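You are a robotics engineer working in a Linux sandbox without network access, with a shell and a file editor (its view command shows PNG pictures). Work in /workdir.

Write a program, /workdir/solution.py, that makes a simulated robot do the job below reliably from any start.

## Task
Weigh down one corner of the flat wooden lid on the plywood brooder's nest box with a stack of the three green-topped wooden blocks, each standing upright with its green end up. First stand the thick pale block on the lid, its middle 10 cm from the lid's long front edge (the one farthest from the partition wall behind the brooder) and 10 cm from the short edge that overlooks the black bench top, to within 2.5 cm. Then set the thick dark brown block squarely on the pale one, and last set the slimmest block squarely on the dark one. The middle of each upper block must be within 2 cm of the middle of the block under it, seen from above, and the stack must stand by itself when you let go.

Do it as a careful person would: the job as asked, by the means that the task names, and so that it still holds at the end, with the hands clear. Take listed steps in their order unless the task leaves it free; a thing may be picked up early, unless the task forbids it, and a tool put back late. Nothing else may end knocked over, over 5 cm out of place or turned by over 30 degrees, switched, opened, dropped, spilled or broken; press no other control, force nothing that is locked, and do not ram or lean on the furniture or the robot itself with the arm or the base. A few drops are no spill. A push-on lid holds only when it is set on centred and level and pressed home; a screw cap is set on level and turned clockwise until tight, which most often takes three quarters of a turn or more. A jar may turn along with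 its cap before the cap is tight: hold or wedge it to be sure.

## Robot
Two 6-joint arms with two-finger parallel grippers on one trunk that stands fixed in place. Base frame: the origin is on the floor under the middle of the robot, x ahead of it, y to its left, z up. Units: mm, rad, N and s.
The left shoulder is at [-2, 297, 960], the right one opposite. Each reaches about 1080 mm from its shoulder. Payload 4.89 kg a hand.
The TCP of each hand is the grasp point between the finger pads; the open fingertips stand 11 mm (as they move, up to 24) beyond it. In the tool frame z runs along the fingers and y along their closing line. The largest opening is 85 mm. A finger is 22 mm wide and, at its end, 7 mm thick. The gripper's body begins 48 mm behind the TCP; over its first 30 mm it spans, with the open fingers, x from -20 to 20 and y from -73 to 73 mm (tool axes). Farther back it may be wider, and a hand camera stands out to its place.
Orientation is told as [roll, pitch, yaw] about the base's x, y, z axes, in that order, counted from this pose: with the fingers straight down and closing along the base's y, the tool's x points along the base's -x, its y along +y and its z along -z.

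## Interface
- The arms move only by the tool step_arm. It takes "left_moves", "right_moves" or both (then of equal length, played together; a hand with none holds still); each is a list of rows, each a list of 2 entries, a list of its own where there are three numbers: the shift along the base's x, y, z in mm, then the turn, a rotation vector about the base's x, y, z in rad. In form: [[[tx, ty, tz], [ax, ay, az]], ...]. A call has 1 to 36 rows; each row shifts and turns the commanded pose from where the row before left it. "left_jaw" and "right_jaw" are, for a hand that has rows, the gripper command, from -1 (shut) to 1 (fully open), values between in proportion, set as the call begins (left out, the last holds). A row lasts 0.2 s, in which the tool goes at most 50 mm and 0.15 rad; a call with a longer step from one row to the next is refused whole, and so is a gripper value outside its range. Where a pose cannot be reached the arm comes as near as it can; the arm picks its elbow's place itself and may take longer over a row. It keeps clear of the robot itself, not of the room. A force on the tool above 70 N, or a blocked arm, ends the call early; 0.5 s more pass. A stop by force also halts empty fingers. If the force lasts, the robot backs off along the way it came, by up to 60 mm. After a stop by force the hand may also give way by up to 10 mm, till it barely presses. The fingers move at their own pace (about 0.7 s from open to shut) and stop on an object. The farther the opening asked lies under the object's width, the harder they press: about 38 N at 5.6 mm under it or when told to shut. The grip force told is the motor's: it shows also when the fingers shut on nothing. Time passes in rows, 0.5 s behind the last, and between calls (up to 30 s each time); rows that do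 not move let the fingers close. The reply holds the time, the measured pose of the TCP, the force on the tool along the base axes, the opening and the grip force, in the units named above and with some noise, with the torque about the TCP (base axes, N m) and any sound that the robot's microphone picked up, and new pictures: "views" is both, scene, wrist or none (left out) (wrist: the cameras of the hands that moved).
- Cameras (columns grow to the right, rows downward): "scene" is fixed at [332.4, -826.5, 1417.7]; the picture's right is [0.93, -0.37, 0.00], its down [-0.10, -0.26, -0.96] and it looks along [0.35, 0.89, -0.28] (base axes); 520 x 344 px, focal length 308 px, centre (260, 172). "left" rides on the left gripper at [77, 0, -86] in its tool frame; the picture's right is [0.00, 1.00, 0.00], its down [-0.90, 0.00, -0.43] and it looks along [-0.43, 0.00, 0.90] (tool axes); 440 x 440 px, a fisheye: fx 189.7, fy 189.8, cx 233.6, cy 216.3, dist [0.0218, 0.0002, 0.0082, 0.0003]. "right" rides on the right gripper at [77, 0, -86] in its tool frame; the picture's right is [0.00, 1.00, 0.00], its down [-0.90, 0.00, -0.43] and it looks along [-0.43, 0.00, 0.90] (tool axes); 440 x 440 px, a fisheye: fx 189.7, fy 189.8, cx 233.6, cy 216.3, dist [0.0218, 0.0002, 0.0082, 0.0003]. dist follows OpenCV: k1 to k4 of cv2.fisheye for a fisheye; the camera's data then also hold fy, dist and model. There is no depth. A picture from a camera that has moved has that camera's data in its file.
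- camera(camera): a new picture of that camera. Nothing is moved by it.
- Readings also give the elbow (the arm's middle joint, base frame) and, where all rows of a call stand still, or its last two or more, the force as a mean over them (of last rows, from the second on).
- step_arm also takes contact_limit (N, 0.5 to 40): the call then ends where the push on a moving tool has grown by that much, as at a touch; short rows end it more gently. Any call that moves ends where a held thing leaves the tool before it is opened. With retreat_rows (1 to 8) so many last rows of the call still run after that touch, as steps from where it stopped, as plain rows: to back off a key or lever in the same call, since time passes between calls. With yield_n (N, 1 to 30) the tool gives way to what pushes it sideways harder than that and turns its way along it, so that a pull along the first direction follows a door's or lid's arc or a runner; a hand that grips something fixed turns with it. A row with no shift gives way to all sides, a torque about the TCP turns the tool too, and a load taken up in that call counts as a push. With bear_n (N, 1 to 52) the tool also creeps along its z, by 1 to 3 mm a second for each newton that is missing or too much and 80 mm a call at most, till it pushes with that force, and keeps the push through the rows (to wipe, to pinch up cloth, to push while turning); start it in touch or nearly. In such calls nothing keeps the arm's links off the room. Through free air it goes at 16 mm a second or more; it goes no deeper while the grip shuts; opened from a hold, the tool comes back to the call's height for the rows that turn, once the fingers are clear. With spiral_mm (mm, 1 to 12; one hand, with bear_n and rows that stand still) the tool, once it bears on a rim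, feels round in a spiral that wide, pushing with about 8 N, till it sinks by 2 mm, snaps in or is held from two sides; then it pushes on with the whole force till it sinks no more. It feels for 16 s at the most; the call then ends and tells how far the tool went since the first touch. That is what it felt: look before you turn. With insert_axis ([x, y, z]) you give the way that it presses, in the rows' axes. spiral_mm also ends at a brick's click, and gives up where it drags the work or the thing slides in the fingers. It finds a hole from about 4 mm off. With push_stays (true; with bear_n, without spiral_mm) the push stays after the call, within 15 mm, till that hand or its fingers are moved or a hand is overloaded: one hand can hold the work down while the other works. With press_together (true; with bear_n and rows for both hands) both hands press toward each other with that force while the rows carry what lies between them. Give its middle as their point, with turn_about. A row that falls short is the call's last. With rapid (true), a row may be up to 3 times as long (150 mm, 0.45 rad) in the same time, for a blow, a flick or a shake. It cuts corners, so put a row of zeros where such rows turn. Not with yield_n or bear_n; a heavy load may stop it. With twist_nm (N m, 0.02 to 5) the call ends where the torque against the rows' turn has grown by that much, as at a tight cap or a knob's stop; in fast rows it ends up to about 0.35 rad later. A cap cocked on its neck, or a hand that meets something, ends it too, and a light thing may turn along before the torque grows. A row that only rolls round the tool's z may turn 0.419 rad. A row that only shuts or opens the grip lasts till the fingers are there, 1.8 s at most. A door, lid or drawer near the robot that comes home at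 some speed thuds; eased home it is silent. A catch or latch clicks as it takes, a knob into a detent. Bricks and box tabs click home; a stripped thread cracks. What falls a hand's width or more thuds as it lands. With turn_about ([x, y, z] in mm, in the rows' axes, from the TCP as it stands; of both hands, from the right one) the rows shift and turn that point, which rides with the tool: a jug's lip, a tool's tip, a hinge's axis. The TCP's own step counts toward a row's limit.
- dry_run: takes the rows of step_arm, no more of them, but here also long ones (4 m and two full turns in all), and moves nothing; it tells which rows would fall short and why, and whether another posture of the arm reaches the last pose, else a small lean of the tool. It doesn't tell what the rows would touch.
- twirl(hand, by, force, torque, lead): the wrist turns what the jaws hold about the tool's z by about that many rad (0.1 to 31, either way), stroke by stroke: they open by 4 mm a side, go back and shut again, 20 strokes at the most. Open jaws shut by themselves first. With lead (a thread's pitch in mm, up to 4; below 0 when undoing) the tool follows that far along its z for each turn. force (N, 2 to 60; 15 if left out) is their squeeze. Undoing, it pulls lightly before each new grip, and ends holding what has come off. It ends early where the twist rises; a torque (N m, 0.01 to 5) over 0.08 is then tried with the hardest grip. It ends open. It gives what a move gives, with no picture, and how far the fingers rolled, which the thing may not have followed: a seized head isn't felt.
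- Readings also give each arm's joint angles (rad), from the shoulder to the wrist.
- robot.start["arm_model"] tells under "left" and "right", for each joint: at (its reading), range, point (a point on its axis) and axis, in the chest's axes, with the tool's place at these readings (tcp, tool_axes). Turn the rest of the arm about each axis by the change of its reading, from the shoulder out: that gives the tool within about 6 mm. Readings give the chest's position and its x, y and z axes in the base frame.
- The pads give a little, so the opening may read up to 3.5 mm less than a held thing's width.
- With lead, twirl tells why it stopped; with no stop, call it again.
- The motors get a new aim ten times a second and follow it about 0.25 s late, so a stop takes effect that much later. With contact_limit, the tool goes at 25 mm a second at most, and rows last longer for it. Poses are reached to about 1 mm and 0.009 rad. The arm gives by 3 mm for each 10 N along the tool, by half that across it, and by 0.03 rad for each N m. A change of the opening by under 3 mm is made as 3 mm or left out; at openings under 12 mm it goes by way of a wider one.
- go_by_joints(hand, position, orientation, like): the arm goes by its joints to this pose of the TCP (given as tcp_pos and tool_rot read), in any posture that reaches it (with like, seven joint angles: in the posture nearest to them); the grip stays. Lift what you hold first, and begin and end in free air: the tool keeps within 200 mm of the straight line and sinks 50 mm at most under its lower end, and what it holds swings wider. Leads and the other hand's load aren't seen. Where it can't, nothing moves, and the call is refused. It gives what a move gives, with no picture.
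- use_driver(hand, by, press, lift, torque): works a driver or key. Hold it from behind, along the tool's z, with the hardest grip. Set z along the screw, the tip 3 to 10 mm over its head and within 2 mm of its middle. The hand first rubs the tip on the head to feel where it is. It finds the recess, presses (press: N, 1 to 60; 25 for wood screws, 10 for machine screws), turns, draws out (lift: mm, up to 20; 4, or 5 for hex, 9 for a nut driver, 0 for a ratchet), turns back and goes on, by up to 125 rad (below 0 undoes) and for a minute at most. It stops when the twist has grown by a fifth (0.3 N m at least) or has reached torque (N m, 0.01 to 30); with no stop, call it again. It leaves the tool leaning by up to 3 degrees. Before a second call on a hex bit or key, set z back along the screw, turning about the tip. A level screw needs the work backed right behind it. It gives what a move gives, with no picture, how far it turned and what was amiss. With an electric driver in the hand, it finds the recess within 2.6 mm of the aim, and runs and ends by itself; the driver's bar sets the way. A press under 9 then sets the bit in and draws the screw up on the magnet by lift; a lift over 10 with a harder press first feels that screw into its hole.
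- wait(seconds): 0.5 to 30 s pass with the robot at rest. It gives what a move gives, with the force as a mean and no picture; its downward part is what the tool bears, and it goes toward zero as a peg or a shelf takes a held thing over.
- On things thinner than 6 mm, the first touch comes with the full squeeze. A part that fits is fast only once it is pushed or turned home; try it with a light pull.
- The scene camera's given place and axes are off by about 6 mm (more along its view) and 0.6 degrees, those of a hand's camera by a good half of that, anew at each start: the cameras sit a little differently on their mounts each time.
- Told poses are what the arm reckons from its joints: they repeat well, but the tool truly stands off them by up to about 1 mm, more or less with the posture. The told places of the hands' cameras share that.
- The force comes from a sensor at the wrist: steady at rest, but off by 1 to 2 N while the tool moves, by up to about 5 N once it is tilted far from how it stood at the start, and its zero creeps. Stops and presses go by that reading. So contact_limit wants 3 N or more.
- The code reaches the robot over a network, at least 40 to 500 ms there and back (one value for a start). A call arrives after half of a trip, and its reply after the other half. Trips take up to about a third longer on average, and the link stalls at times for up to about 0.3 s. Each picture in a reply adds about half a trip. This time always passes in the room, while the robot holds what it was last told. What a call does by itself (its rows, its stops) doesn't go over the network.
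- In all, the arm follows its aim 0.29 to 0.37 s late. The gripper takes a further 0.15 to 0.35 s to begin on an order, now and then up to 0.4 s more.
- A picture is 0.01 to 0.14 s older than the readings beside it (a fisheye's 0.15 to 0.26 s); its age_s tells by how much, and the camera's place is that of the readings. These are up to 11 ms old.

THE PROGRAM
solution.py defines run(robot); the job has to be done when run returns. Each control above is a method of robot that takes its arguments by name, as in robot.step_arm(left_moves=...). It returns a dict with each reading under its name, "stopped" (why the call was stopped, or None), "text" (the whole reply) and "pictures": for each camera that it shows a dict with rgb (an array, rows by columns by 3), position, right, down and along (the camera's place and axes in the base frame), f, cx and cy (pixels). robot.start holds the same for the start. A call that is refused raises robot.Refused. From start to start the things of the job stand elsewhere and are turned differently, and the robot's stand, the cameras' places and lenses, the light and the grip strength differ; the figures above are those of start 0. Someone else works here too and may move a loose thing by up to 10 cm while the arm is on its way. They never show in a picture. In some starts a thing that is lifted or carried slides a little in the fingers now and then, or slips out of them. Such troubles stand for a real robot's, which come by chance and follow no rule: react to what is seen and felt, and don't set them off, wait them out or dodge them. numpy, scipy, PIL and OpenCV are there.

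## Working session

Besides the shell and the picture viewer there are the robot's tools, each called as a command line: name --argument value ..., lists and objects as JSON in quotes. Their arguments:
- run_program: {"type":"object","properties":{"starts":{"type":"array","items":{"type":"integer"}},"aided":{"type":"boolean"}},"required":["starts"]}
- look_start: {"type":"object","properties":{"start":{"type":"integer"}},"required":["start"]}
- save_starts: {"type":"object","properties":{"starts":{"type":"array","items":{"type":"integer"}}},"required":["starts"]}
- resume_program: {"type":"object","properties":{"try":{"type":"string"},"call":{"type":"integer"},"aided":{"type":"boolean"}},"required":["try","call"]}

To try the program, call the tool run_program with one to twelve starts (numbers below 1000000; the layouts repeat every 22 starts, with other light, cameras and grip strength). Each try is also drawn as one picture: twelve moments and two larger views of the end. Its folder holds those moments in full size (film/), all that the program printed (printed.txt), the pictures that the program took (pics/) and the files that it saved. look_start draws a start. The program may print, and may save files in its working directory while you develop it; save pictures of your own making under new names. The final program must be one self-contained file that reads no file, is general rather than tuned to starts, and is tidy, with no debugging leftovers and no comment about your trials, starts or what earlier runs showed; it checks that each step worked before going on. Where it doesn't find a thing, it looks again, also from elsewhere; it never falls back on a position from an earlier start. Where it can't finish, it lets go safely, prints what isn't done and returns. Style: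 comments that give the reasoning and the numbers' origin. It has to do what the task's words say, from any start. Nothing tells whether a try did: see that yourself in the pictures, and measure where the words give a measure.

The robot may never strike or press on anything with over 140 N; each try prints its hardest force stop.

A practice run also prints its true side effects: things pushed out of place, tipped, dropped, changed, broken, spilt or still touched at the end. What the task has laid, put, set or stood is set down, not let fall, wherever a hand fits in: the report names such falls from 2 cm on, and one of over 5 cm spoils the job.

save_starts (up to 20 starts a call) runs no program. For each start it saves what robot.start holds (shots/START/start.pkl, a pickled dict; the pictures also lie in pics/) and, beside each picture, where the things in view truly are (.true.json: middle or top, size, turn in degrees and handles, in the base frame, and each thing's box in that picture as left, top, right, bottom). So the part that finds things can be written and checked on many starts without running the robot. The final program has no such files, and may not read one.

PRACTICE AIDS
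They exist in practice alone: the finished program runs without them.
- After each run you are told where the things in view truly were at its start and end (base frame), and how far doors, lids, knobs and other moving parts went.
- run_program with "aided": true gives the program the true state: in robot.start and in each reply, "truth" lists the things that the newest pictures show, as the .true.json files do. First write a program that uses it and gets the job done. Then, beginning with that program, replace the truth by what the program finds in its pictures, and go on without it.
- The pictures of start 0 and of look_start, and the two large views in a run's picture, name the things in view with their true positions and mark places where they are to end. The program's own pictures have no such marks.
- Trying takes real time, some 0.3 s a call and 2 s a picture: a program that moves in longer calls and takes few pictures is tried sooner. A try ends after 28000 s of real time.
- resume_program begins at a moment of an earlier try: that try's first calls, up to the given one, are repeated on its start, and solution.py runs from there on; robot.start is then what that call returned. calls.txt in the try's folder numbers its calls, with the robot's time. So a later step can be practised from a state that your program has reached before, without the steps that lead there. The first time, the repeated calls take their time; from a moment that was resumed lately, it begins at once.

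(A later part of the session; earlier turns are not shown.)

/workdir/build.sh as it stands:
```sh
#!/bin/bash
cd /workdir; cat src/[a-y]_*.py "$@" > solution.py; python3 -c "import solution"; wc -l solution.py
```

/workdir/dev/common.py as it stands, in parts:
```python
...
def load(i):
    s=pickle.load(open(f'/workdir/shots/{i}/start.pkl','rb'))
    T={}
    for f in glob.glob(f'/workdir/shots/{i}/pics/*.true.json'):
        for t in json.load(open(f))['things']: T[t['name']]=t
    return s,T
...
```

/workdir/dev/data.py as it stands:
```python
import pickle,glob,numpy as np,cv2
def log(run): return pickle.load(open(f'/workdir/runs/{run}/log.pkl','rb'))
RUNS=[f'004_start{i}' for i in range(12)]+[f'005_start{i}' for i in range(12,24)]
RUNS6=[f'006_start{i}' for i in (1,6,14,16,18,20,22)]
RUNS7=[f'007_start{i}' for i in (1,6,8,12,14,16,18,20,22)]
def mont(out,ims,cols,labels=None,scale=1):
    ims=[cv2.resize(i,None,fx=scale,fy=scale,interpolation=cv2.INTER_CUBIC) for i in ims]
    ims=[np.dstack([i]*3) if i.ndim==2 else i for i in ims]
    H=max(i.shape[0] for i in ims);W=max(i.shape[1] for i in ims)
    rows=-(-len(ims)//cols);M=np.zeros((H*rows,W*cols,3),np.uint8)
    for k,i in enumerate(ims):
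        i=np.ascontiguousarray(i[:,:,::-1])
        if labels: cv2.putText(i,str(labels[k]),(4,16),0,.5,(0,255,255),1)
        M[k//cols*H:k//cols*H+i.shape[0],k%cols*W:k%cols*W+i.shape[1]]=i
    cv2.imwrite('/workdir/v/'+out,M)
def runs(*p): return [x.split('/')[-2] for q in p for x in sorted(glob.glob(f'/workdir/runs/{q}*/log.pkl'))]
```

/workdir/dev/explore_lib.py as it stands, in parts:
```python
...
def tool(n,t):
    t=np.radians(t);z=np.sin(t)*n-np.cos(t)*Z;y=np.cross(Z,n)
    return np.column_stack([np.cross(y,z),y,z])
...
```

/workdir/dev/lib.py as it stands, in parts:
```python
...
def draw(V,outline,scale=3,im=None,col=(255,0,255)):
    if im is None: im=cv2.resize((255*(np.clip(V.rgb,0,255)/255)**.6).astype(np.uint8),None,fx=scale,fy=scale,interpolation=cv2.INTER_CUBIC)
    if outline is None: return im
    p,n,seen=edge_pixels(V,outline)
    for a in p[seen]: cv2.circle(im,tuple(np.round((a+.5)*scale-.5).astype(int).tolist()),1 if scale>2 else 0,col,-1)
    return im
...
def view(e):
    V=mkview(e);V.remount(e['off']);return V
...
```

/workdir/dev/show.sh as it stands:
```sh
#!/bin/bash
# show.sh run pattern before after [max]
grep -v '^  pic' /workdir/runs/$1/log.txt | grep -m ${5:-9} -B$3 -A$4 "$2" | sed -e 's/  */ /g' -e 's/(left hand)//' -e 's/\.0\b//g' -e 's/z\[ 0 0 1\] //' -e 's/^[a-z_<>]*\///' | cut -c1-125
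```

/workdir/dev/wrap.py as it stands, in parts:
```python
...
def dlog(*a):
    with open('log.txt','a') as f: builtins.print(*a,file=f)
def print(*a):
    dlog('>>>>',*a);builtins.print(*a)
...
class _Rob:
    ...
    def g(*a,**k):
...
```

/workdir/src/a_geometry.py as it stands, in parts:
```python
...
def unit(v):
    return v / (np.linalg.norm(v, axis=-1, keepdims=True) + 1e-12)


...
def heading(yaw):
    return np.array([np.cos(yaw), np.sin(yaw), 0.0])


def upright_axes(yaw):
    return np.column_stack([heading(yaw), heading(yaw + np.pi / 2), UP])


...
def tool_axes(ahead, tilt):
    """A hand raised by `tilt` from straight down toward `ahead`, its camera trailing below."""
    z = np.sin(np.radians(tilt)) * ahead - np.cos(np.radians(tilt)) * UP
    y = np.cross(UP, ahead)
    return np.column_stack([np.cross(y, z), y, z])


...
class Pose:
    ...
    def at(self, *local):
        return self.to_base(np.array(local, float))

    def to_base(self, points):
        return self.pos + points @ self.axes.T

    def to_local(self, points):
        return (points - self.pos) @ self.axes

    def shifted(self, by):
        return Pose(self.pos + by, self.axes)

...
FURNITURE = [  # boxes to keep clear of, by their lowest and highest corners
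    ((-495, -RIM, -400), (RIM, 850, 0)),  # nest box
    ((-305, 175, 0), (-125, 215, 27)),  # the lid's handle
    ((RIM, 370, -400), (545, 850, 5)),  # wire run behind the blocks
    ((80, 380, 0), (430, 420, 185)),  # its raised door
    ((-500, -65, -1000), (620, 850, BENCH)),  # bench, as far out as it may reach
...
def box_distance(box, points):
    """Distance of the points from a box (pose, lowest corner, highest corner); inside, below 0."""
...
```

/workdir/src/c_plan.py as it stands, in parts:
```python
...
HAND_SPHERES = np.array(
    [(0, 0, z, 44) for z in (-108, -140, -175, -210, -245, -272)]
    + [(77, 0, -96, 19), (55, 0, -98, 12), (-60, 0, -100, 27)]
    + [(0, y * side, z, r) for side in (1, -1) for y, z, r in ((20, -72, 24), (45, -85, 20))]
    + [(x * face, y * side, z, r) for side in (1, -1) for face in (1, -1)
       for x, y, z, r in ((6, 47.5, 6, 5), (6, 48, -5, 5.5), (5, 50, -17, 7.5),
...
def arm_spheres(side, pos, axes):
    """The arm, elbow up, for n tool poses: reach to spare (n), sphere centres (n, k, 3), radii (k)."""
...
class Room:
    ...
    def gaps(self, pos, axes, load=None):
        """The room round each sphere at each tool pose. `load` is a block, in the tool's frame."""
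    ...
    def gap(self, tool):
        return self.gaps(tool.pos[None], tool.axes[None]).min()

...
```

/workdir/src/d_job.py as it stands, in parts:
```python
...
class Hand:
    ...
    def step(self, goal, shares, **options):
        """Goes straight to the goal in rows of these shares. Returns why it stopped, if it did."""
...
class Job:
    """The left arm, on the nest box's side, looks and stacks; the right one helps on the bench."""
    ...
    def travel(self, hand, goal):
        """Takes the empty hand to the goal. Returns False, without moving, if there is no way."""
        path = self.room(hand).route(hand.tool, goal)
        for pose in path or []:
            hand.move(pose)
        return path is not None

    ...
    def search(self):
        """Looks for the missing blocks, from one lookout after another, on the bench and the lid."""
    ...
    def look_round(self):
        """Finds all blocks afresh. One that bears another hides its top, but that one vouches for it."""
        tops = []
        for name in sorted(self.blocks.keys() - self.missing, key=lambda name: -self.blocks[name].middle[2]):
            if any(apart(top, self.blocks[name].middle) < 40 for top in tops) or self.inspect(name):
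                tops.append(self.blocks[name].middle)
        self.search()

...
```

View /workdir/runs/011_start48/film.png

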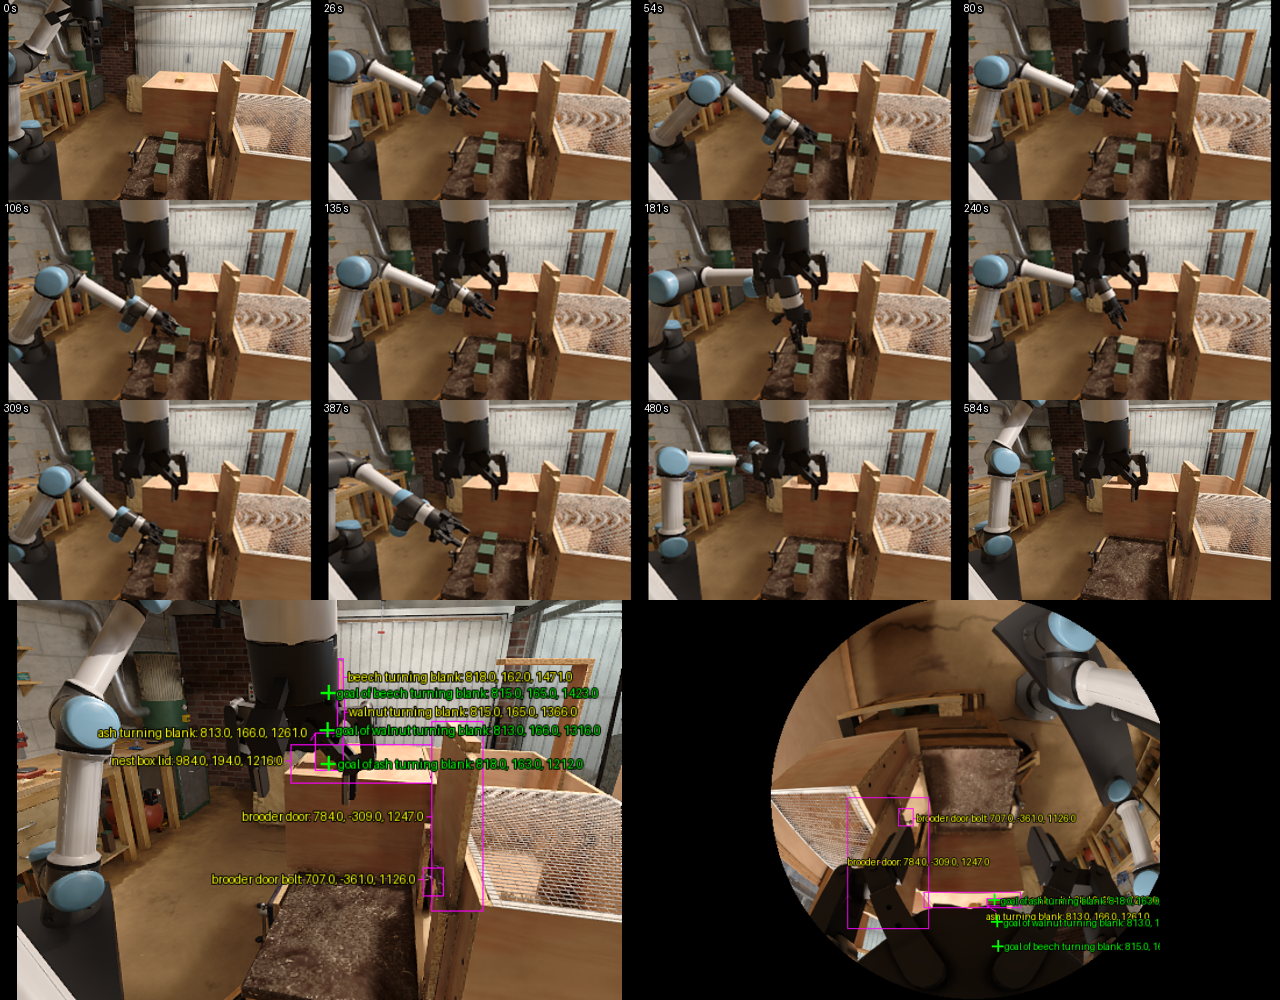

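```bash
cd /workdir/dev && export OMP_NUM_THREADS=1 OPENBLAS_NUM_THREADS=1 && grep -h -o "the [a-z ]* leant on something, up to [0-9]* N" ../runs/0*/log.txt | sed 's/up to.*//' | sort | uniq -c; grep -l leant ../runs/0*/log.txt; cat > t17.py <<'E'
from lib import *
L=log('011_start48');e=[x for x in L if x['tag']=='check_load'][0];lid=Pose(*e['lid']);ax=e['tool'][1]
print(lid.pos, np.degrees(np.arctan2(lid.axes[1,0],lid.axes[0,0])), lid.at(-237.5,198.5,0))
box=(lid,*FURNITURE[0])
import re
for line in open('/workdir/runs/011_start48/log.txt'):
    m=re.search(r' l ([\d.]+) \[\s*([-\d.]+)\s+([-\d.]+)\s+([-\d.]+)\]',line)
    if not m: continue
    t,*p=map(float,m.groups())
    if not(30<t<160 or 280<t<365) or p[0]>200 or p[1]<170: continue
    _,c,r=arm_spheres('left',lid.at(*p)[None],ax[None]);d=box_distance(box,c[0])-r;k=d.argmin()
    print(t,p,'gap %.0f'%d.min(),k-len(HAND_SPHERES),lid.to_local(c[0,k]).round(),re.findall(r'up to \d+ N',line),'blocked' in line)
ims=[];lab=[]
for r,ks in (('011_start40',(27,28,29)),('011_start43',(37,38,39))):
    L=log(r)
    for k in ks: ims.append(np.ascontiguousarray(draw(view(L[k]),None,1)[::-1,::-1]));lab.append(f'{r} {k}')
mont('a.png',ims,3,lab)
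E
python3 t17.py
```

```text
     24 the left forearm leant on something, 
../runs/007_start14/log.txt
../runs/007_start16/log.txt
../runs/007_start20/log.txt
../runs/007_start22/log.txt
../runs/007_start8/log.txt
../runs/011_start48/log.txt
[  675.0   161.8  1210.0] -134.1272277926448 [  982.9   194.0  1210.0]
44.3 [145.0, 229.0, -205.0] gap 16 10 [  38.0  -77.0 -169.0] ['up to 34 N'] False
46.2 [146.0, 229.0, -199.0] gap 16 10 [  39.0  -77.0 -163.0] ['up to 34 N'] True
47.9 [146.0, 229.0, -175.0] gap 16 10 [  39.0  -77.0 -139.0] ['up to 22 N'] True
48.9 [146.0, 229.0, -175.0] gap 16 10 [  39.0  -77.0 -139.0] ['up to 6 N'] False
53.8 [147.0, 229.0, -265.0] gap 16 10 [  40.0  -76.0 -229.0] ['up to 17 N'] False
55.2 [147.0, 229.0, -265.0] gap 16 10 [  40.0  -76.0 -229.0] [] False
58.3 [146.0, 182.0, -237.0] gap 56 -20 [  85.0  136.0 -220.0] [] False
61.6 [146.0, 182.0, -177.0] gap 56 -20 [  85.0  136.0 -160.0] [] False
73.2 [146.0, 176.0, -74.0] gap 56 -20 [ 85.0 130.0 -57.0] [] False
79.9 [147.0, 175.0, -87.0] gap 57 -20 [ 86.0 129.0 -70.0] [] False
82.7 [145.0, 182.0, -179.0] gap 55 -20 [  84.0  136.0 -162.0] [] False
86.5 [145.0, 182.0, -239.0] gap 55 -20 [  84.0  136.0 -222.0] [] False
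90.4 [146.0, 229.0, -266.0] gap 16 10 [  39.0  -77.0 -230.0] [] False
92.5 [146.0, 229.0, -266.0] gap 16 10 [  39.0  -77.0 -230.0] [] False
95.3 [146.0, 229.0, -207.0] gap 16 10 [  39.0  -77.0 -171.0] [] False
98.0 [146.0, 229.0, -146.0] gap 16 10 [  39.0  -77.0 -110.0] ['up to 8 N'] False
100.2 [145.0, 230.0, -160.0] gap 14 10 [  38.0  -76.0 -124.0] ['up to 53 N'] False
102.0 [146.0, 230.0, -164.0] gap 15 10 [  39.0  -76.0 -128.0] ['up to 49 N'] True
106.0 [153.0, 221.0, -182.0] gap 25 10 [  46.0  -84.0 -146.0] ['up to 67 N'] True
113.0 [147.0, 231.0, -221.0] gap 14 10 [  40.0  -74.0 -185.0] [] False
114.5 [147.0, 231.0, -221.0] gap 14 10 [  40.0  -74.0 -185.0] [] False
116.3 [147.0, 183.0, -194.0] gap 57 -20 [  86.0  137.0 -177.0] [] False
128.0 [145.0, 179.0, -89.0] gap 55 -20 [ 84.0 133.0 -72.0] [] False
135.0 [145.0, 180.0, -88.0] gap 55 -20 [ 84.0 134.0 -71.0] [] False
137.9 [146.0, 182.0, -178.0] gap 56 -20 [  85.0  136.0 -161.0] [] False
141.8 [146.0, 181.0, -239.0] gap 56 -20 [  85.0  135.0 -222.0] [] False
145.6 [145.0, 229.0, -265.0] gap 16 10 [  38.0  -77.0 -229.0] [] False
147.7 [145.0, 229.0, -265.0] gap 16 10 [  38.0  -77.0 -229.0] [] False
150.0 [145.0, 229.0, -206.0] gap 16 10 [  38.0  -77.0 -170.0] [] False
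152.4 [145.0, 229.0, -147.0] gap 16 10 [  38.0  -77.0 -111.0] [] False
153.4 [145.0, 228.0, -147.0] gap 17 10 [  38.0  -78.0 -111.0] [] False
156.9 [145.0, 229.0, -87.0] gap 16 10 [ 38.0 -77.0 -51.0] ['up to 13 N'] False
158.9 [145.0, 229.0, -87.0] gap 16 10 [ 38.0 -77.0 -51.0] [] False
297.8 [144.0, 230.0, -206.0] gap 14 10 [  37.0  -76.0 -170.0] ['up to 14 N'] False
299.9 [144.0, 230.0, -180.0] gap 14 10 [  37.0  -76.0 -144.0] ['up to 26 N'] True
302.1 [144.0, 230.0, -121.0] gap 14 10 [ 37.0 -76.0 -85.0] ['up to 25 N'] False
352.2 [145.0, 230.0, -207.0] gap 14 10 [  38.0  -76.0 -171.0] [] False
355.6 [145.0, 230.0, -52.0] gap 14 10 [ 38.0 -76.0 -16.0] ['up to 18 N'] True
357.8 [145.0, 230.0, 8.0] gap 28 10 [ 38.0 -76.0  44.0] ['up to 23 N'] False
```

View /workdir/v/a.png

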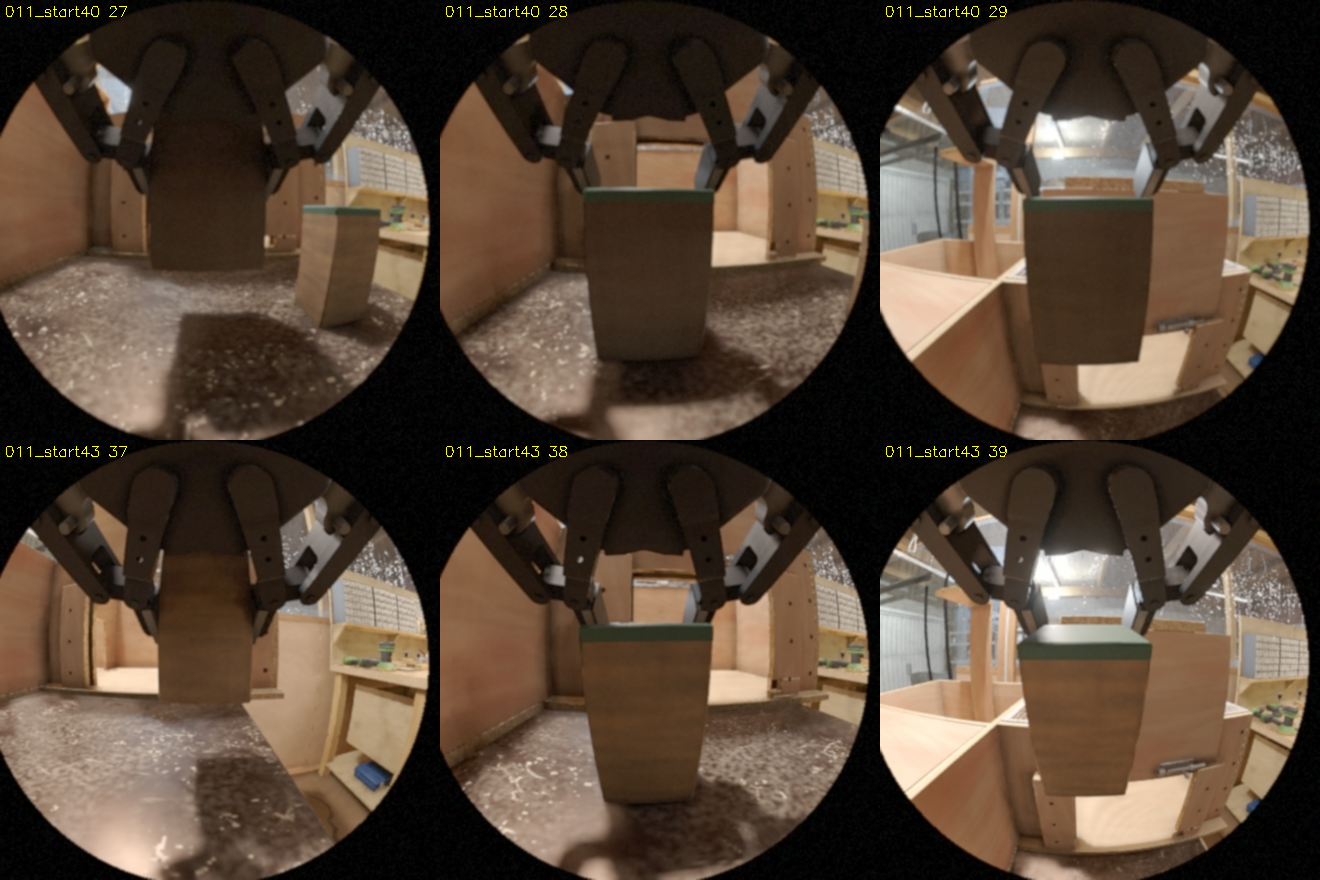

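```bash
cd /workdir/dev && for r in 8 14 16 20 22; do echo == $r; grep -B2 leant ../runs/007_start$r/log.txt | cut -c1-260 | head -9; done; python3 - <<'E'
import pickle,numpy as np
s=pickle.load(open('/workdir/shots/0/start.pkl','rb'))
m=s['arm_model']['left']
print({k:v for k,v in m.items() if k!='joints'})
for j in m.get('joints',[]): print(j)
print([k for k in s])
E
```

```text
== 8
TOUCH 55 22.299999999999955
 left t 182.7 err [-0.1 -0.1 -0.1] None F [-2.1, -1.6, 0.7] open 85.1 0.2 {}
 left t 186.7 err [ 1.1 -0.7 47. ] stopped in row 16 (left hand): the arm was blocked (forearm on something outside); the commanded pose is now the measured one F [-3.0, -1.6, 1.4] open 85.1 0.1 {'the left forearm leant on something, up to 81 N': '', 'hardest 
TOUCH 65 62.0
 left t 188.1 err [ 0.3  0.7 -3. ] None F [-2.7, -1.8, 1.1] open 85.1 0.2 {'the left forearm leant on something, up to 17 N': '', 'hardest press of base, trunk or arm so far': '81 N', 'stops so far': 1}
== 14
TOUCH 55 22.700000000000045
 left t 145.4 err [-0.3 -0.   0.4] None F [0.5, -0.9, 0.2] open 85.2 0.1 {}
 left t 150.4 err [ 1.8  0.2 55. ] stopped in row 18 (left hand): the arm was blocked (forearm on something outside); the commanded pose is now the measured one F [0.2, -1.0, -0.2] open 85.2 0.1 {'the left forearm leant on something, up to 82 N': '', 'hardest 
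== 16
TOUCH 55 22.700000000000045
 left t 168.9 err [1.  0.2 0.1] None F [-1.1, -1.5, 1.2] open 85.1 0.0 {}
 left t 173.2 err [ 2.3  0.1 44.5] stopped in row 18 (left hand): the arm was blocked (forearm on something outside); the commanded pose is now the measured one F [-1.0, -1.2, 1.3] open 85.1 0.1 {'the left forearm leant on something, up to 79 N': '', 'hardest 
TOUCH 65 59.5
 left t 174.6 err [ 0.4  0.6 -1.8] None F [-0.5, -1.7, 1.4] open 85.1 0.2 {'the left forearm leant on something, up to 15 N': '', 'hardest press of base, trunk or arm so far': '78 N', 'stops so far': 1}
== 20
TOUCH 55 22.899999999999977
 left t 138.4 err [0.2 0.1 0.7] None F [-0.6, -1.4, 2.3] open 85.0 0.1 {}
 left t 143.3 err [-0.6 -2.7 54. ] stopped in row 18 (left hand): the arm was blocked (forearm on something outside); the commanded pose is now the measured one F [-0.5, -1.1, 1.5] open 85.0 0.1 {'the left forearm leant on something, up to 81 N': '', 'hardest 
== 22
TOUCH 55 22.100000000000023
 left t 181.0 err [ 0.1 -0.3  0.1] None F [0.3, -1.1, 0.5] open 85.2 0.2 {}
 left t 185.3 err [ 0.6 -0.7 45.8] stopped in row 17 (left hand): the arm was blocked (forearm on something outside); the commanded pose is now the measured one F [0.0, -0.8, 0.4] open 85.2 0.0 {'the left forearm leant on something, up to 78 N': '', 'hardest p
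TOUCH 65 60.799999999999955
 left t 186.8 err [ 0.6 -0.4 -2.4] None F [0.3, -1.6, 0.6] open 85.2 0.0 {'the left forearm leant on something, up to 17 N': '', 'hardest press of base, trunk or arm so far': '78 N', 'stops so far': 1}
{'at': [0.46705, 0.09407, 0.0, 0.68731, 0.78278, 1.5708, 0.46862], 'range': [[-2.96706, 2.96706], [-1.65806, 1.95477], [0.0, 0.0], [0.03491, 2.86234], [-1.15192, 4.76475], [-2.96706, 2.96706], [-3.05433, 3.05433]], 'point': [[60.0, 420.0, 0.0], [-2.1, 296.8, 0.0], [-2.1, 296.8, 0.0], [92.5, 395.8, 423.1], [339.0, 271.5, 701.4], [281.9, 158.1, 701.4], [371.3, 113.0, 601.5]], 'axis': [[0.0, 0.0, -1.0], [0.4502, 0.8929, 0.0], [0.0, 0.0, 0.0], [0.4502, 0.8929, 0.0], [-0.4502, -0.8929, 0.0], [0.8929, -0.4502, 0.0013], [-0.0012, 0.0005, 1.0]], 'slides': [False, False, False, False, False, False, False], 'tcp': [371.4, 112.9, 459.5], 'tool_axes': [[-1.0, -0.0015, -0.0012], [-0.0015, 1.0, -0.0005], [0.0012, -0.0005, -1.0]]}
['stopped', 'text', 't', 'left_tcp_pos', 'left_tool_rot', 'left_wrist_force', 'left_wrist_torque', 'left_opening', 'left_grasp_force', 'left_joint angles', 'left_elbow', 'right_tcp_pos', 'right_tool_rot', 'right_wrist_force', 'right_wrist_torque', 'right_opening', 'right_grasp_force', 'right_joint angles', 'right_elbow', 'chest position', 'chest axes', 'pictures', 'arm_model']
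```

```bash
cd /workdir/dev && ls ../runs/011_start48/film; python3 - <<'E'
import cv2,glob,numpy as np
f=sorted(glob.glob('/workdir/runs/011_start48/film/*'))
a=cv2.imread(f[2]);print(a.shape);b=cv2.imread(f[4])
H,W=a.shape[:2]
cv2.imwrite('/workdir/v/a.png',np.hstack([cv2.resize(i[int(H*.3):,int(W*.2):int(W*.75)],None,fx=2.3*520/W,fy=2.3*520/W,interpolation=cv2.INTER_CUBIC) for i in (a,b)]))
E
```

```text
00_0s.png
01_26s.png
02_54s.png
03_80s.png
04_106s.png
05_135s.png
06_181s.png
07_240s.png
08_309s.png
09_387s.png
10_480s.png
11_584s.png
(400, 640, 3)
```

View /workdir/v/a.png

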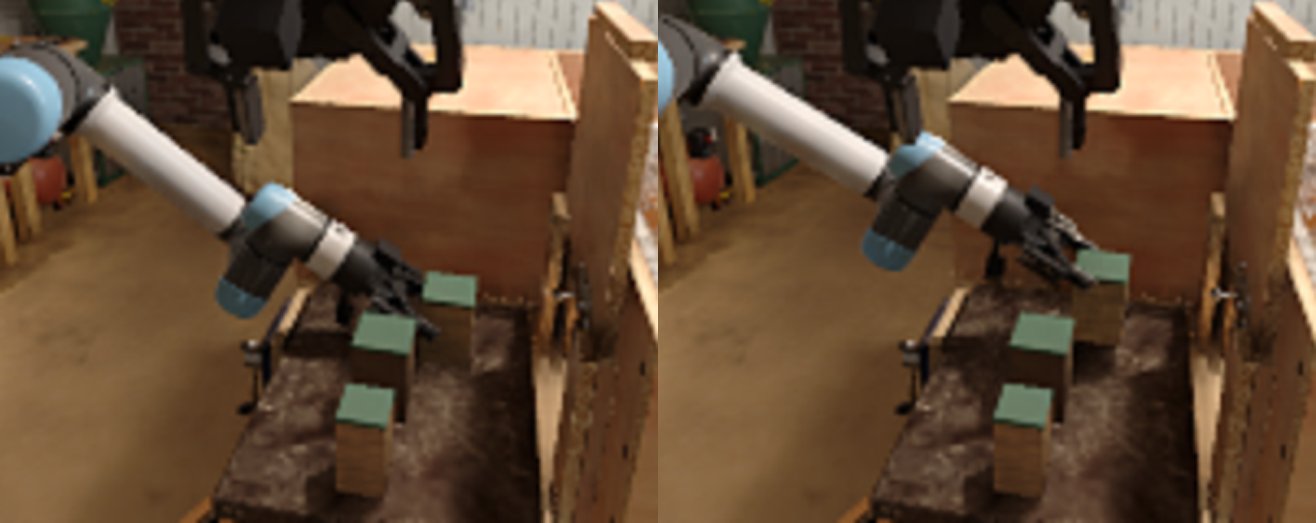

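```bash
cd /workdir && dev/show.sh 011_start51 '>>>>' 7 0 4;  grep -E 'plan|find_fallen' runs/011_start51/log.txt | sed -e 's/array//g' -e 's/  */ /g' -e 's/\.0\b//g' | cut -c1-130 | head -16; grep -h find_held runs/011*/log.txt | awk '{print substr($3,2,3), ($4=="None")}' | sort | uniq -c
```

```text
 find_held 0.2 q0.92 pale [ 145 176.2 -199.1] z[ 0 -0 1]
carry/move l 47.7 [ 146 165 -158] F [0, -2, -4] o 71.6 
 find_held 0.2 q0.90 pale [ 146.3 182.6 -210.4] z[ 0 -0 1]
put/feel l 51 [ 145 166 -200] F [0.2, -1.4, -3.6] o 71.6 
put/feel l 54.6 [ 146 166 -217] row 15 : the force on the tool changed by as muc F [-0.4, -2.3, -3.7] o 71.6 
put/set_jaws l 56.1 [ 146 166 -217] F [-0.1, -1.6, -1] o 85 
put/move l 58 [ 145 118 -190] F [0, -1.9, -1.4] o 85 
>>>> Looking again: the block has slid too far in the fingers.
--
take/feel l 135.4 [ 270 160 -262] F [0.2, -1.4, -0.1] o 85 
take/set_jaws l 137.5 [ 270 159 -262] F [-0.5, -3.1, 0.3] o 69.5 
carry/move l 139.8 [ 270 160 -202] F [0.4, -1.8, -3.8] o 69.5 
 find_held 0.1 q0.82 dark [ 269.9 183.2 -207.6] z[-0 0.1 1]
carry/move l 143.2 [ 170 232 -202] F [-0.1, -2.1, -4.2] o 69.5 
 find_held 0.1 q0.42 dark [ 170.2 255.2 -211.9] z[-0 0.1 1]
carry/move l 146.2 [170 231 -79] row 8 : the held thing left the tool; the comman F [-0.1, -1.8, -0.4] o 6.8 ['heard']
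>>>> Looking again: stopped in row 8 : the held thing left the tool; the commanded pose is now the measured one.
--
travel/move l 241.6 [ 203 182 -162] F [-0.3, -0.3, -0.4] o 85 
 still True 0.79 [-0.8 -0.7 0.5] dark [ 209.6 181 -286.9] z[-1 0 0]
take/feel l 245.6 [ 203 182 -222] F [0, -0.2, 1.1] o 85 
 still True 0.82 [-0.6 -1.2 0.6] dark [ 209.8 180.5 -286.7] z[-1 -0 0]
take/feel l 249.5 [ 203 182 -277] F [-0.5, 0.5, 0.8] o 85 
take/set_jaws l 251.6 [ 204 182 -277] F [-0.5, -0.7, 0.4] o 69.5 
carry/move l 253.6 [ 203 182 -218] row 7 : the held thing left the tool; the comman F [-0.1, 0.4, 0] o 50.8 
>>>> Looking again: stopped in row 7 : the held thing left the tool; the commanded pose is now the measured one.
--
put/feel l 1043.3 [ 204 180 -260] F [0, 0.8, -2.7] o 69.5 
carry/move l 1045.6 [ 204 180 -200] F [0, -0.1, -3.4] o 69.5 
 find_held 0.1 q0.40 None
carry/move l 1047.7 [ 205 182 -192] F [-0.6, -0.2, -3.7] o 69.5 
 find_held 0.1 q0.47 None
put/feel l 1050.9 [ 204 182 -234] F [0.3, -0.3, -3.4] o 69.5 
put/feel l 1055.6 [ 204 182 -263] F [0.1, -0.1, -3] o 69.5 
>>>> Looking again: there is nothing under the dark block.
 plan 0.4 ('left', 'tilt', 60, ([-25, 0, -47]), ([-100, 100, 51.5]), ([ 0, 0, 1]))
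 plan 0.3 ('left', 'tilt', 60, ([-25, 0, -47]), ([-100, 100, 51.5]), ([ 0, 0, 1]))
 plan 0.3 ('left', 'tilt', 60, ([-24, 0, -47]), ([-99.7, 102.9, 154.5]), ([ 0, 0, 1]))
 find_fallen 4.5 q0.38 dark [ 102.2 228.7 -286.7] z[-1 -0.2 0]
 plan 5.4 ('left', 'tilt', 120, ([-24, 0, -61]), ([ 210, 180, -285]), ([-1, 0, 0]))
 plan 7.2 ('left', 'tilt', 90, ([-10, 0, -47]), ([ 210, 180, -285]), ([-1, 0, 0]))
 plan 7.8 ('left', 'tilt', 90, ([-10, 0, -47]), ([ 210, 180, -285]), ([-1, 0, 0]))
 plan 7.9 ('left', 'tilt', 90, ([-10, 0, -47]), ([ 210, 180, -285]), ([-1, 0, 0]))
 plan 7.1 ('left', 'tilt', 90, ([-10, 0, -47]), ([ 210, 180, -285]), ([-1, 0, 0]))
 plan 7.2 ('left', 'tilt', 90, ([-10, 0, -47]), ([ 210, 180, -285]), ([-1, 0, 0]))
 plan 7.1 ('left', 'tilt', 90, ([-10, 0, -47]), ([ 210, 180, -285]), ([-1, 0, 0]))
 plan 7.3 ('left', 'tilt', 90, ([-10, 0, -47]), ([ 210, 180, -285]), ([-1, 0, 0]))
 plan 7.3 ('left', 'tilt', 90, ([-10, 0, -47]), ([ 210, 180, -285]), ([-1, 0, 0]))
 plan 6.9 ('left', 'tilt', 90, ([-10, 0, -47]), ([ 210, 180, -285]), ([-1, 0, 0]))
 plan 6.5 ('left', 'tilt', 90, ([-10, 0, -47]), ([ 210, 180, -285]), ([-1, 0, 0]))
 plan 7 ('left', 'tilt', 90, ([-10, 0, -47]), ([ 210, 180, -285]), ([-1, 0, 0]))
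      1 0.1 1
      6 0.2 1
      1 0.3 1
      4 0.4 0
      9 0.4 1
      6 0.5 0
      8 0.6 0
     27 0.7 0
     96 0.8 0
     66 0.9 0
     46 1.0 0
```

```bash
cd /workdir && grep -n -B14 -A6 "TOUCH" runs/007_start8/solution.py | cut -c1-200 | tail -32; grep -A2 -B3 TOUCH runs/007_start8/log.txt | cut -c1-120
```

```text
197-                print(r['text']);b.r.wait(seconds=1);b.pic('right','lost');b.pic('left','lost');b.rel(name,'LOST');lost=True;break
198-        if lost:
199-            if b.T[name]['tilt']>10:return
200-            b.move('left',b.pose('left').shifted(50*UP),jaw=1);continue
201-        todo.pop(0)
202-        b.move('left',put.shifted(-8*UP),step=1.5,contact_limit=5,tag='down');b.pic('left','down:'+name[:3]);b.rel(name,'down')
203-        P=b.pose('left');b.move('left',P,jaw=1)
204-        b.move('left',P.shifted(-60*v+15*UP),step=20)
205-        b.move('left',P.shifted(-(210 if name[0]=='b' else 100)*v+150*UP));b.pic('left','after:'+name[:3]);b.rel(name,'after')
206-        base=b.block(name).pose.pos
207-        b.move('left',Pose(lid.at(220,-60,250),tool_axes(v,60)))
208-    b.move('right',Pose(lid.at(330,160,440),tool_axes(-u,70)));b.pic('right','end')
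209-    for t in (55,65):
210-        b.move('left',Pose(lid.at(300,280,-245),tool_axes(v,t)))
211:        b.move('left',Pose(lid.at(300,280,-305),tool_axes(v,t)),step=2,contact_limit=4);print('TOUCH',t,lid.to_local(b.pose('left').pos)[2]+320)
212-    b.move('left',Pose(lid.at(300,280,-200),tool_axes(v,t)))
213-def run(robot):
214-    b=Bot(robot)
215-    try: job(b)
216-    finally: pickle.dump(b.log,open('log.pkl','wb'))
217-
 right t 169.9 err [ 0.6  0.2 -0.4] None F [-2.5, -2.2, -2.9] open 85.1 0.1 {}
 left t 174.5 err [-0.1 -0.7 -0.4] None F [-1.9, -1.3, 1.5] open 85.1 0.1 {}
 left t 181.1 err [ 0.3 -0.3  7.3] stopped in row 29 (left hand): the force on the tool changed by as much as was asked;
TOUCH 55 22.299999999999955
 left t 182.7 err [-0.1 -0.1 -0.1] None F [-2.1, -1.6, 0.7] open 85.1 0.2 {}
 left t 186.7 err [ 1.1 -0.7 47. ] stopped in row 16 (left hand): the arm was blocked (forearm on something outside); th
TOUCH 65 62.0
 left t 188.1 err [ 0.3  0.7 -3. ] None F [-2.7, -1.8, 1.1] open 85.1 0.2 {'the left forearm leant on something, up to 1
```

```bash
cd /workdir && python3 - <<'E'
import json,glob
for f in glob.glob('/workdir/shots/[0-9]/pics/*.true.json'):
    T={t['name']:t for t in json.load(open(f))['things']}
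    if 'vice jaw' in T and 'nest box lid' in T: print(T['vice jaw'],T['nest box lid']['foot_top_z']);break
E
cat > dev/probe.py <<'E'

def _probe(s):
    rng=_S['rng'];s.look_round();hand=s.hands['left'];out=[];nh=len(HAND_SPHERES)
    global WAY_GAP
    WAY_GAP=28
    classes=[range(0,4),range(4,6),[6],[8],[nh],[nh+3,nh+4],[nh+9],[nh+10],[nh+10],range(nh+12,nh+19),[10,12],[17,18,23,24,29,30,35,36]]
    room=s.room(hand);box=room.boxes[0]
    for it in range(36):
        cl=list(classes[it%len(classes)]);N=3000;done=False
        for rep in range(6):
            pos=s.lid.to_base(rng.uniform((-300,-150,-280),(350,350,200),(N,3)))
            ax=np.array([s.lid.axes@tool_axes(heading(y),t)@upright_axes(r) for y,t,r in zip(rng.uniform(0,6.28,N),rng.uniform(0,100,N),rng.choice([0,0,np.pi,1.57,-1.57],N))])
            sp,c,r=arm_spheres('left',pos,ax);d=box_distance(box,c)-r;k=d.argmin(1);g=d.min(1)
            for i in np.where((sp>40)&np.isin(k,cl)&(g>30)&(g<60))[0]:
                loc=s.lid.to_local(c[i,k[i]]);q=np.clip(loc,box[1],box[2]);n=s.lid.axes@unit(q-loc)
                if q[2]<-290 or q[1]>330 or q[0]<-450: continue
                A=Pose(pos[i]+n*(g[i]-32),ax[i]);B=A.shifted(n*55)
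                gB=room.gaps(A.shifted(n*32).pos[None],A.axes[None])[0];far=np.linalg.norm(c[i]-c[i,k[i]],axis=1)>(70 if k[i]>=nh or k[i]<6 else 32)
                if room.gap(A)<30 or gB[far].min()<10 or gB.min()<-2 or room.gap(B)==-np.inf: continue
                try:
                    if not s.travel(hand,A): continue
                except Setback as e: dlog('XX',e);return out
                st=hand.step(B,np.ones(36),contact_limit=4)
                _,cc,_=arm_spheres('left',hand.tool.pos[None],hand.tool.axes[None]);dd=box_distance(box,cc[0])-r
                kk=dd.argmin()
                dlog('PROBE',kk if kk<nh else 'a%d'%(kk-nh),'gap %.1f'%dd.min(),'n_tool',n@hand.tool.axes,'n_fore %.2f'%(n@unit(cc[0,nh+10]-cc[0,nh+19])),'n_out %.2f'%(n@unit(cc[0,nh+9]-cc[0,nh+5])),q.round(),(st or '')[30:75])
                hand.step(A,np.ones(4));done=True;break
            if done:break
Job.stack=_probe
E
./build.sh dev/wrap.py dev/probe.py
```

```text
1282 solution.py
```

run_program --starts '[0,4,6]' --aided true

```text
start 0: the program ran to its end; ended at 594 s after 146 calls; force stops 0; side effects: none; picture: runs/012_start0/film.png
truly, at the start (base frame, mm): ash turning blank middle [675.0, -117.0, 936.0], turned -141.0 degrees; nest box lid middle [984.0, 109.0, 1210.0], turned -141.0 degrees; walnut turning blank middle [578.0, -195.0, 938.0], turned -141.0 degrees; beech turning blank middle [484.0, -270.0, 935.0], turned -141.0 degrees
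truly, at the end (base frame, mm): ash turning blank middle [675.0, -117.0, 936.0], turned -141.0 degrees; nest box lid middle [998.0, 107.0, 1210.0], turned -142.0 degrees; walnut turning blank middle [578.0, -195.0, 938.0], turned -141.0 degrees; beech turning blank middle [484.0, -270.0, 935.0], turned -141.0 degrees; brooder door bolt middle [644.0, -402.0, 1120.0], slid to 0.0 (shut 0.0, open 22.0); brooder door middle [728.0, -362.0, 1241.0], slid to 199.4 (shut 0.0, open 250.0)
truly, parts that move: brooder door slides from 0 (shut) to 250 (open) mm: 199.4 at the start, 199.4 to 199.4 on the way, 199.4 at the end; brooder door bolt slides from 0 (shut) to 22 (open) mm: 0 at the start, 0 to 0 on the way, 0 at the end; vice jaw slides from 0 (shut) to 100 (open) mm: 96 at the start, 96 to 96 on the way, 96 at the end; vice handle turns from 0 (shut) to 4500 (open) degrees: 4320 at the start, 4320 to 4320 on the way, 4320 at the end
Done: the pale, the dark and the slim block stand stacked on the lid's corner.

start 4: the program ran to its end; ended at 270 s after 70 calls; force stops 0; side effects: none; picture: runs/012_start4/film.png
truly, at the start (base frame, mm): ash turning blank middle [705.0, -70.0, 929.0], turned -134.0 degrees; nest box lid middle [982.0, 194.0, 1203.0], turned -134.0 degrees; walnut turning blank middle [618.0, -160.0, 931.0], turned -134.0 degrees; beech turning blank middle [535.0, -247.0, 928.0], turned -134.0 degrees
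truly, at the end (base frame, mm): ash turning blank middle [705.0, -70.0, 929.0], turned -134.0 degrees; nest box lid middle [1013.0, 191.0, 1203.0], turned -136.0 degrees; walnut turning blank middle [618.0, -160.0, 931.0], turned -134.0 degrees; beech turning blank middle [535.0, -247.0, 928.0], turned -134.0 degrees; brooder door bolt middle [718.0, -354.0, 1113.0], slid to 0.0 (shut 0.0, open 22.0); brooder door middle [797.0, -305.0, 1235.0], slid to 199.4 (shut 0.0, open 250.0)
truly, parts that move: brooder door slides from 0 (shut) to 250 (open) mm: 199.4 at the start, 199.4 to 199.4 on the way, 199.4 at the end; brooder door bolt slides from 0 (shut) to 22 (open) mm: 0 at the start, 0 to 0 on the way, 0 at the end; vice jaw slides from 0 (shut) to 100 (open) mm: 96 at the start, 96 to 96 on the way, 96 at the end; vice handle turns from 0 (shut) to 4500 (open) degrees: 4320 at the start, 4320 to 4320 on the way, 4320 at the end
Done: the pale, the dark and the slim block stand stacked on the lid's corner.

start 6: the program ran to its end; ended at 391 s after 100 calls; force stops 0; side effects: none; picture: runs/012_start6/film.png
truly, at the start (base frame, mm): ash turning blank middle [672.0, -36.0, 925.0], turned -135.0 degrees; nest box lid middle [954.0, 222.0, 1199.0], turned -135.0 degrees; walnut turning blank middle [583.0, -124.0, 927.0], turned -135.0 degrees; beech turning blank middle [498.0, -209.0, 924.0], turned -135.0 degrees
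truly, at the end (base frame, mm): ash turning blank middle [672.0, -36.0, 925.0], turned -135.0 degrees; nest box lid middle [970.0, 223.0, 1199.0], turned -136.0 degrees; walnut turning blank middle [583.0, -124.0, 927.0], turned -135.0 degrees; beech turning blank middle [498.0, -209.0, 924.0], turned -135.0 degrees; brooder door bolt middle [672.0, -320.0, 1109.0], slid to 0.0 (shut 0.0, open 22.0); brooder door middle [752.0, -272.0, 1230.0], slid to 199.4 (shut 0.0, open 250.0)
truly, parts that move: brooder door slides from 0 (shut) to 250 (open) mm: 199.4 at the start, 199.4 to 199.4 on the way, 199.4 at the end; brooder door bolt slides from 0 (shut) to 22 (open) mm: 0 at the start, 0 to 0 on the way, 0 at the end; vice jaw slides from 0 (shut) to 100 (open) mm: 96 at the start, 96 to 96 on the way, 96 at the end; vice handle turns from 0 (shut) to 4500 (open) degrees: 4320 at the start, 4320 to 4320 on the way, 4320 at the end
Done: the pale, the dark and the slim block stand stacked on the lid's corner.
```

```bash
cd /workdir && grep -hE 'XX|  lid' runs/012*/log.txt | cut -c1-150; grep -h PROBE runs/012*/log.txt | sed -e 's/PROBE //' -e 's/  */ /g' -e 's/\.0\b//g' -e 's/the force on.*/F/' -e 's/the arm was //' -e 's/on some.*//' -e 's/; the comm.*//' -e 's/n_[a-z]* //g' | sort -V
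```

```text
  lid 0.79 (array([-107.4,   98.2,   -9.3]), array([ 0.0,  0.0, -0.3]))
  lid 0.89 (array([-103.5,   98.9,    1.9]), array([ 0.0,  0.0, -0.3]))
XX the left hand fell short
  lid 0.89 (array([-103.0,  113.1,  -11.3]), array([ 0.0,  0.0, -0.5]))
  lid 0.96 (array([-101.0,   99.7,    0.7]), array([ 0.0,  0.0, -0.5]))
XX the left hand fell short
  lid 0.84 (array([-89.1,  94.0,   6.5]), array([ 0.0,  0.0, -0.6]))
  lid 0.91 (array([-98.0, 101.4,  -0.1]), array([ 0.0,  0.0, -0.5]))
XX the left hand fell short
1 gap -21.4 [ 0.5 0.9 0.2] 0.93 -0.12 [ 17 -17 0] F
1 gap -21.8 [-0.1 -1 -0.1] 0.92 -0.40 [ 17 -17 0] 
2 gap -7.6 [ 0.2 1 -0.1] 0.96 -0.27 [ 17 -17 0] F
2 gap -8.4 [-0.7 0.7 0.2] 0.83 -0.47 [ 17 -17 0] F
2 gap -10.9 [ 1 0.1 0.1] 0.24 0.23 [ 17 88 0] F
2 gap -15.4 [-0 -1 0.1] 0.40 0.50 [ 17 39 0] F
3 gap -14.9 [ 0.5 0.9 0.2] 0.88 0.46 [ 17 -17 0] 
5 gap -17.5 [-0.9 0.1 -0.4] 0.33 0.57 [ 17 34 0] 
5 gap -18.4 [-0.7 0.7 -0.3] 0.92 0.40 [ 17 -17 0] 
5 gap -18.6 [ 0.7 -0.7 -0.2] 0.50 0.85 [ 17 36 0] 
5 gap -19.2 [ 0.5 -0.4 -0.8] 0.47 0.86 [ 17 18 -81] 
5 gap -19.3 [ 0.2 0.8 -0.6] 0.64 0.74 [ 17 -17 -3] 
5 gap -21.4 [-0.5 0.4 -0.8] 0.77 0.49 [ 17 -17 -73] 
5 gap -22.5 [ 0.6 0.1 -0.8] 0.57 0.75 [ 17 -17 -94] 
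6 gap -5.6 [ 0.9 0 0.5] 0.29 -0.05 [-52 -17 0] F
6 gap -5.9 [ 0.9 -0 0.5] -0.13 0.00 [-55 41 0] F
6 gap -7.1 [ 0.9 -0.2 0.5] 0.41 -0.26 [-196 -17 0] F
6 gap -7.9 [ 1 -0.2 0.1] 0.62 -0.76 [ -82 -17 -112] F
6 gap -14.4 [ 0.6 0.8 -0.1] 0.72 0.68 [ 17 -17 -42] F
6 gap -16.9 [ 0.9 0.1 0.3] 0.40 0.91 [17 2 -7] F
6 gap -23.8 [ 0.7 -0.7 -0.1] 0.41 0.89 [ 17 75 -179] 
8 gap -21.2 [-1 -0 0] 0.79 0.55 [ 17 -17 -48] 
8 gap -21.3 [-0.8 0.4 -0.5] 0.97 0.01 [ 17 -17 -66] 
8 gap -22.5 [-0.4 0.9 -0.4] 0.67 0.62 [ 17 2 0] 
8 gap -23.8 [-0.9 0.3 -0] 0.43 0.89 [ 17 49 -99] 
8 gap -24.1 [-0.9 -0.2 0.4] 0.45 -0.89 [-210 -17 -138] 
8 gap -24.5 [-0.9 0.5 0] 0.46 0.86 [ 17 56 -170] 
12 gap -9.8 [-0.2 -0.8 -0.6] 0.46 0.64 [ 17 -14 -210] F
12 gap -19.5 [-0.8 -0.5 -0.1] 0.87 -0.14 [ 17 -17 0] 
12 gap -20 [-0.5 -0.6 -0.6] 0.77 -0.04 [ 17 -17 0] 
17 gap -9.7 [ 0.1 1 0.2] 0.56 -0.76 [-220 -17 -138] F
18 gap -11.5 [ 0.9 0.4 -0.3] 0.56 0.40 [ 17 -11 0] F
29 gap -21.8 [ 0.5 -0.9 0.1] 0.78 -0.61 [ 8 -17 -98] 
35 gap -11.1 [-0.5 -0.8 0.3] 0.77 0.63 [ 17 -17 -35] F
a0 gap -20.2 [ 0 1 -0] 0.73 -0.66 [-88 -17 -39] 
a0 gap -21.5 [ 0.5 0.8 -0.4] 0.90 -0.07 [ 17 -17 -44] 
a0 gap -22.7 [ 0.4 -0.8 0.4] 0.75 0.37 [ 17 -17 0] 
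a0 gap -22.9 [ 0.6 0.7 -0.2] 0.94 0.03 [ 17 -17 -13] 
a0 gap -23.2 [-0.2 1 -0] 0.85 0.40 [ 17 -17 -12] 
a0 gap -24.5 [ 0.7 0.6 -0.3] 0.99 0.12 [ 17 -17 0] 
a4 gap -14 [-0.1 -0.6 0.8] 0.59 -0.44 [-16 -17 0] 
a4 gap -18.1 [ 0 -1 0.2] 0.03 0.00 [-17 -15 0] 
a4 gap -18.7 [ 1 0 0.1] 0.04 0.00 [-10 67 0] 
a4 gap -18.7 [-0.6 -0.4 0.7] 0.88 -0.36 [ 17 -17 0] 
a4 gap -20 [ 0.4 0.5 0.8] 0.78 -0.08 [ 17 -17 0] 
a4 gap -22.6 [-0.2 0.6 0.8] 0.93 -0.14 [ 17 -17 0] 
a9 gap -10.5 [-0.1 -0.1 1] 0.25 0.13 [ 17 7 0] F
a9 gap -11.7 [-0.3 0.9 -0.5] 0.61 0.78 [ 17 -17 -3] 
a9 gap -16.5 [-0.6 0.4 0.6] 0.28 0.65 [ 17 39 0] 
a9 gap -16.6 [-0.5 0.2 0.8] 0.32 0.84 [ 17 51 0] 
a9 gap -16.7 [ 0.2 -1 0.2] 0.37 0.44 [ 17 3 0] 
a9 gap -17.6 [-0.7 -0.7 -0.2] 0.36 0.78 [17 -7 0] 
a10 gap 5.2 [ 0.1 -1 -0] 0.12 0.11 [ 17 -11 0] blocked (forearm 
a10 gap 10.1 [-0 1 0.2] 0.02 0.00 [-16 -10 0] blocked (forearm 
a10 gap 10.7 [ 1 -0 0.1] 0.07 -0.01 [ -2 -17 0] blocked (forearm 
a10 gap 11.4 [ 0.1 0.8 0.5] 0.39 -0.14 [ 15 -17 0] blocked (forearm 
a10 gap 11.8 [-0.1 0.6 0.8] 0.94 -0.02 [ 17 -17 0] blocked (forearm 
a10 gap 12.9 [-0 0.9 0.4] 0.09 0.10 [ 17 71 0] blocked (forearm 
a10 gap 13.3 [ 0.7 0 0.7] 0.75 0.11 [ 17 -17 0] blocked (forearm 
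a10 gap 16.8 [-0.3 0.2 0.9] 0.72 0.09 [ 17 -17 0] blocked (forearm 
a10 gap 17.3 [ 0.1 0.7 0.7] 0.12 0.11 [ 17 51 0] blocked (forearm 
a10 gap 18.5 [-0.1 -0.9 0.3] 0.16 0.11 [ 17 27 0] blocked (forearm 
a10 gap -15.6 [-0.7 -0.2 0.6] 0.94 0.04 [ 17 -17 -23] F
a10 gap -17.3 [ 0.8 -0.5 -0.4] 0.98 0.11 [ 17 -17 0] 
```

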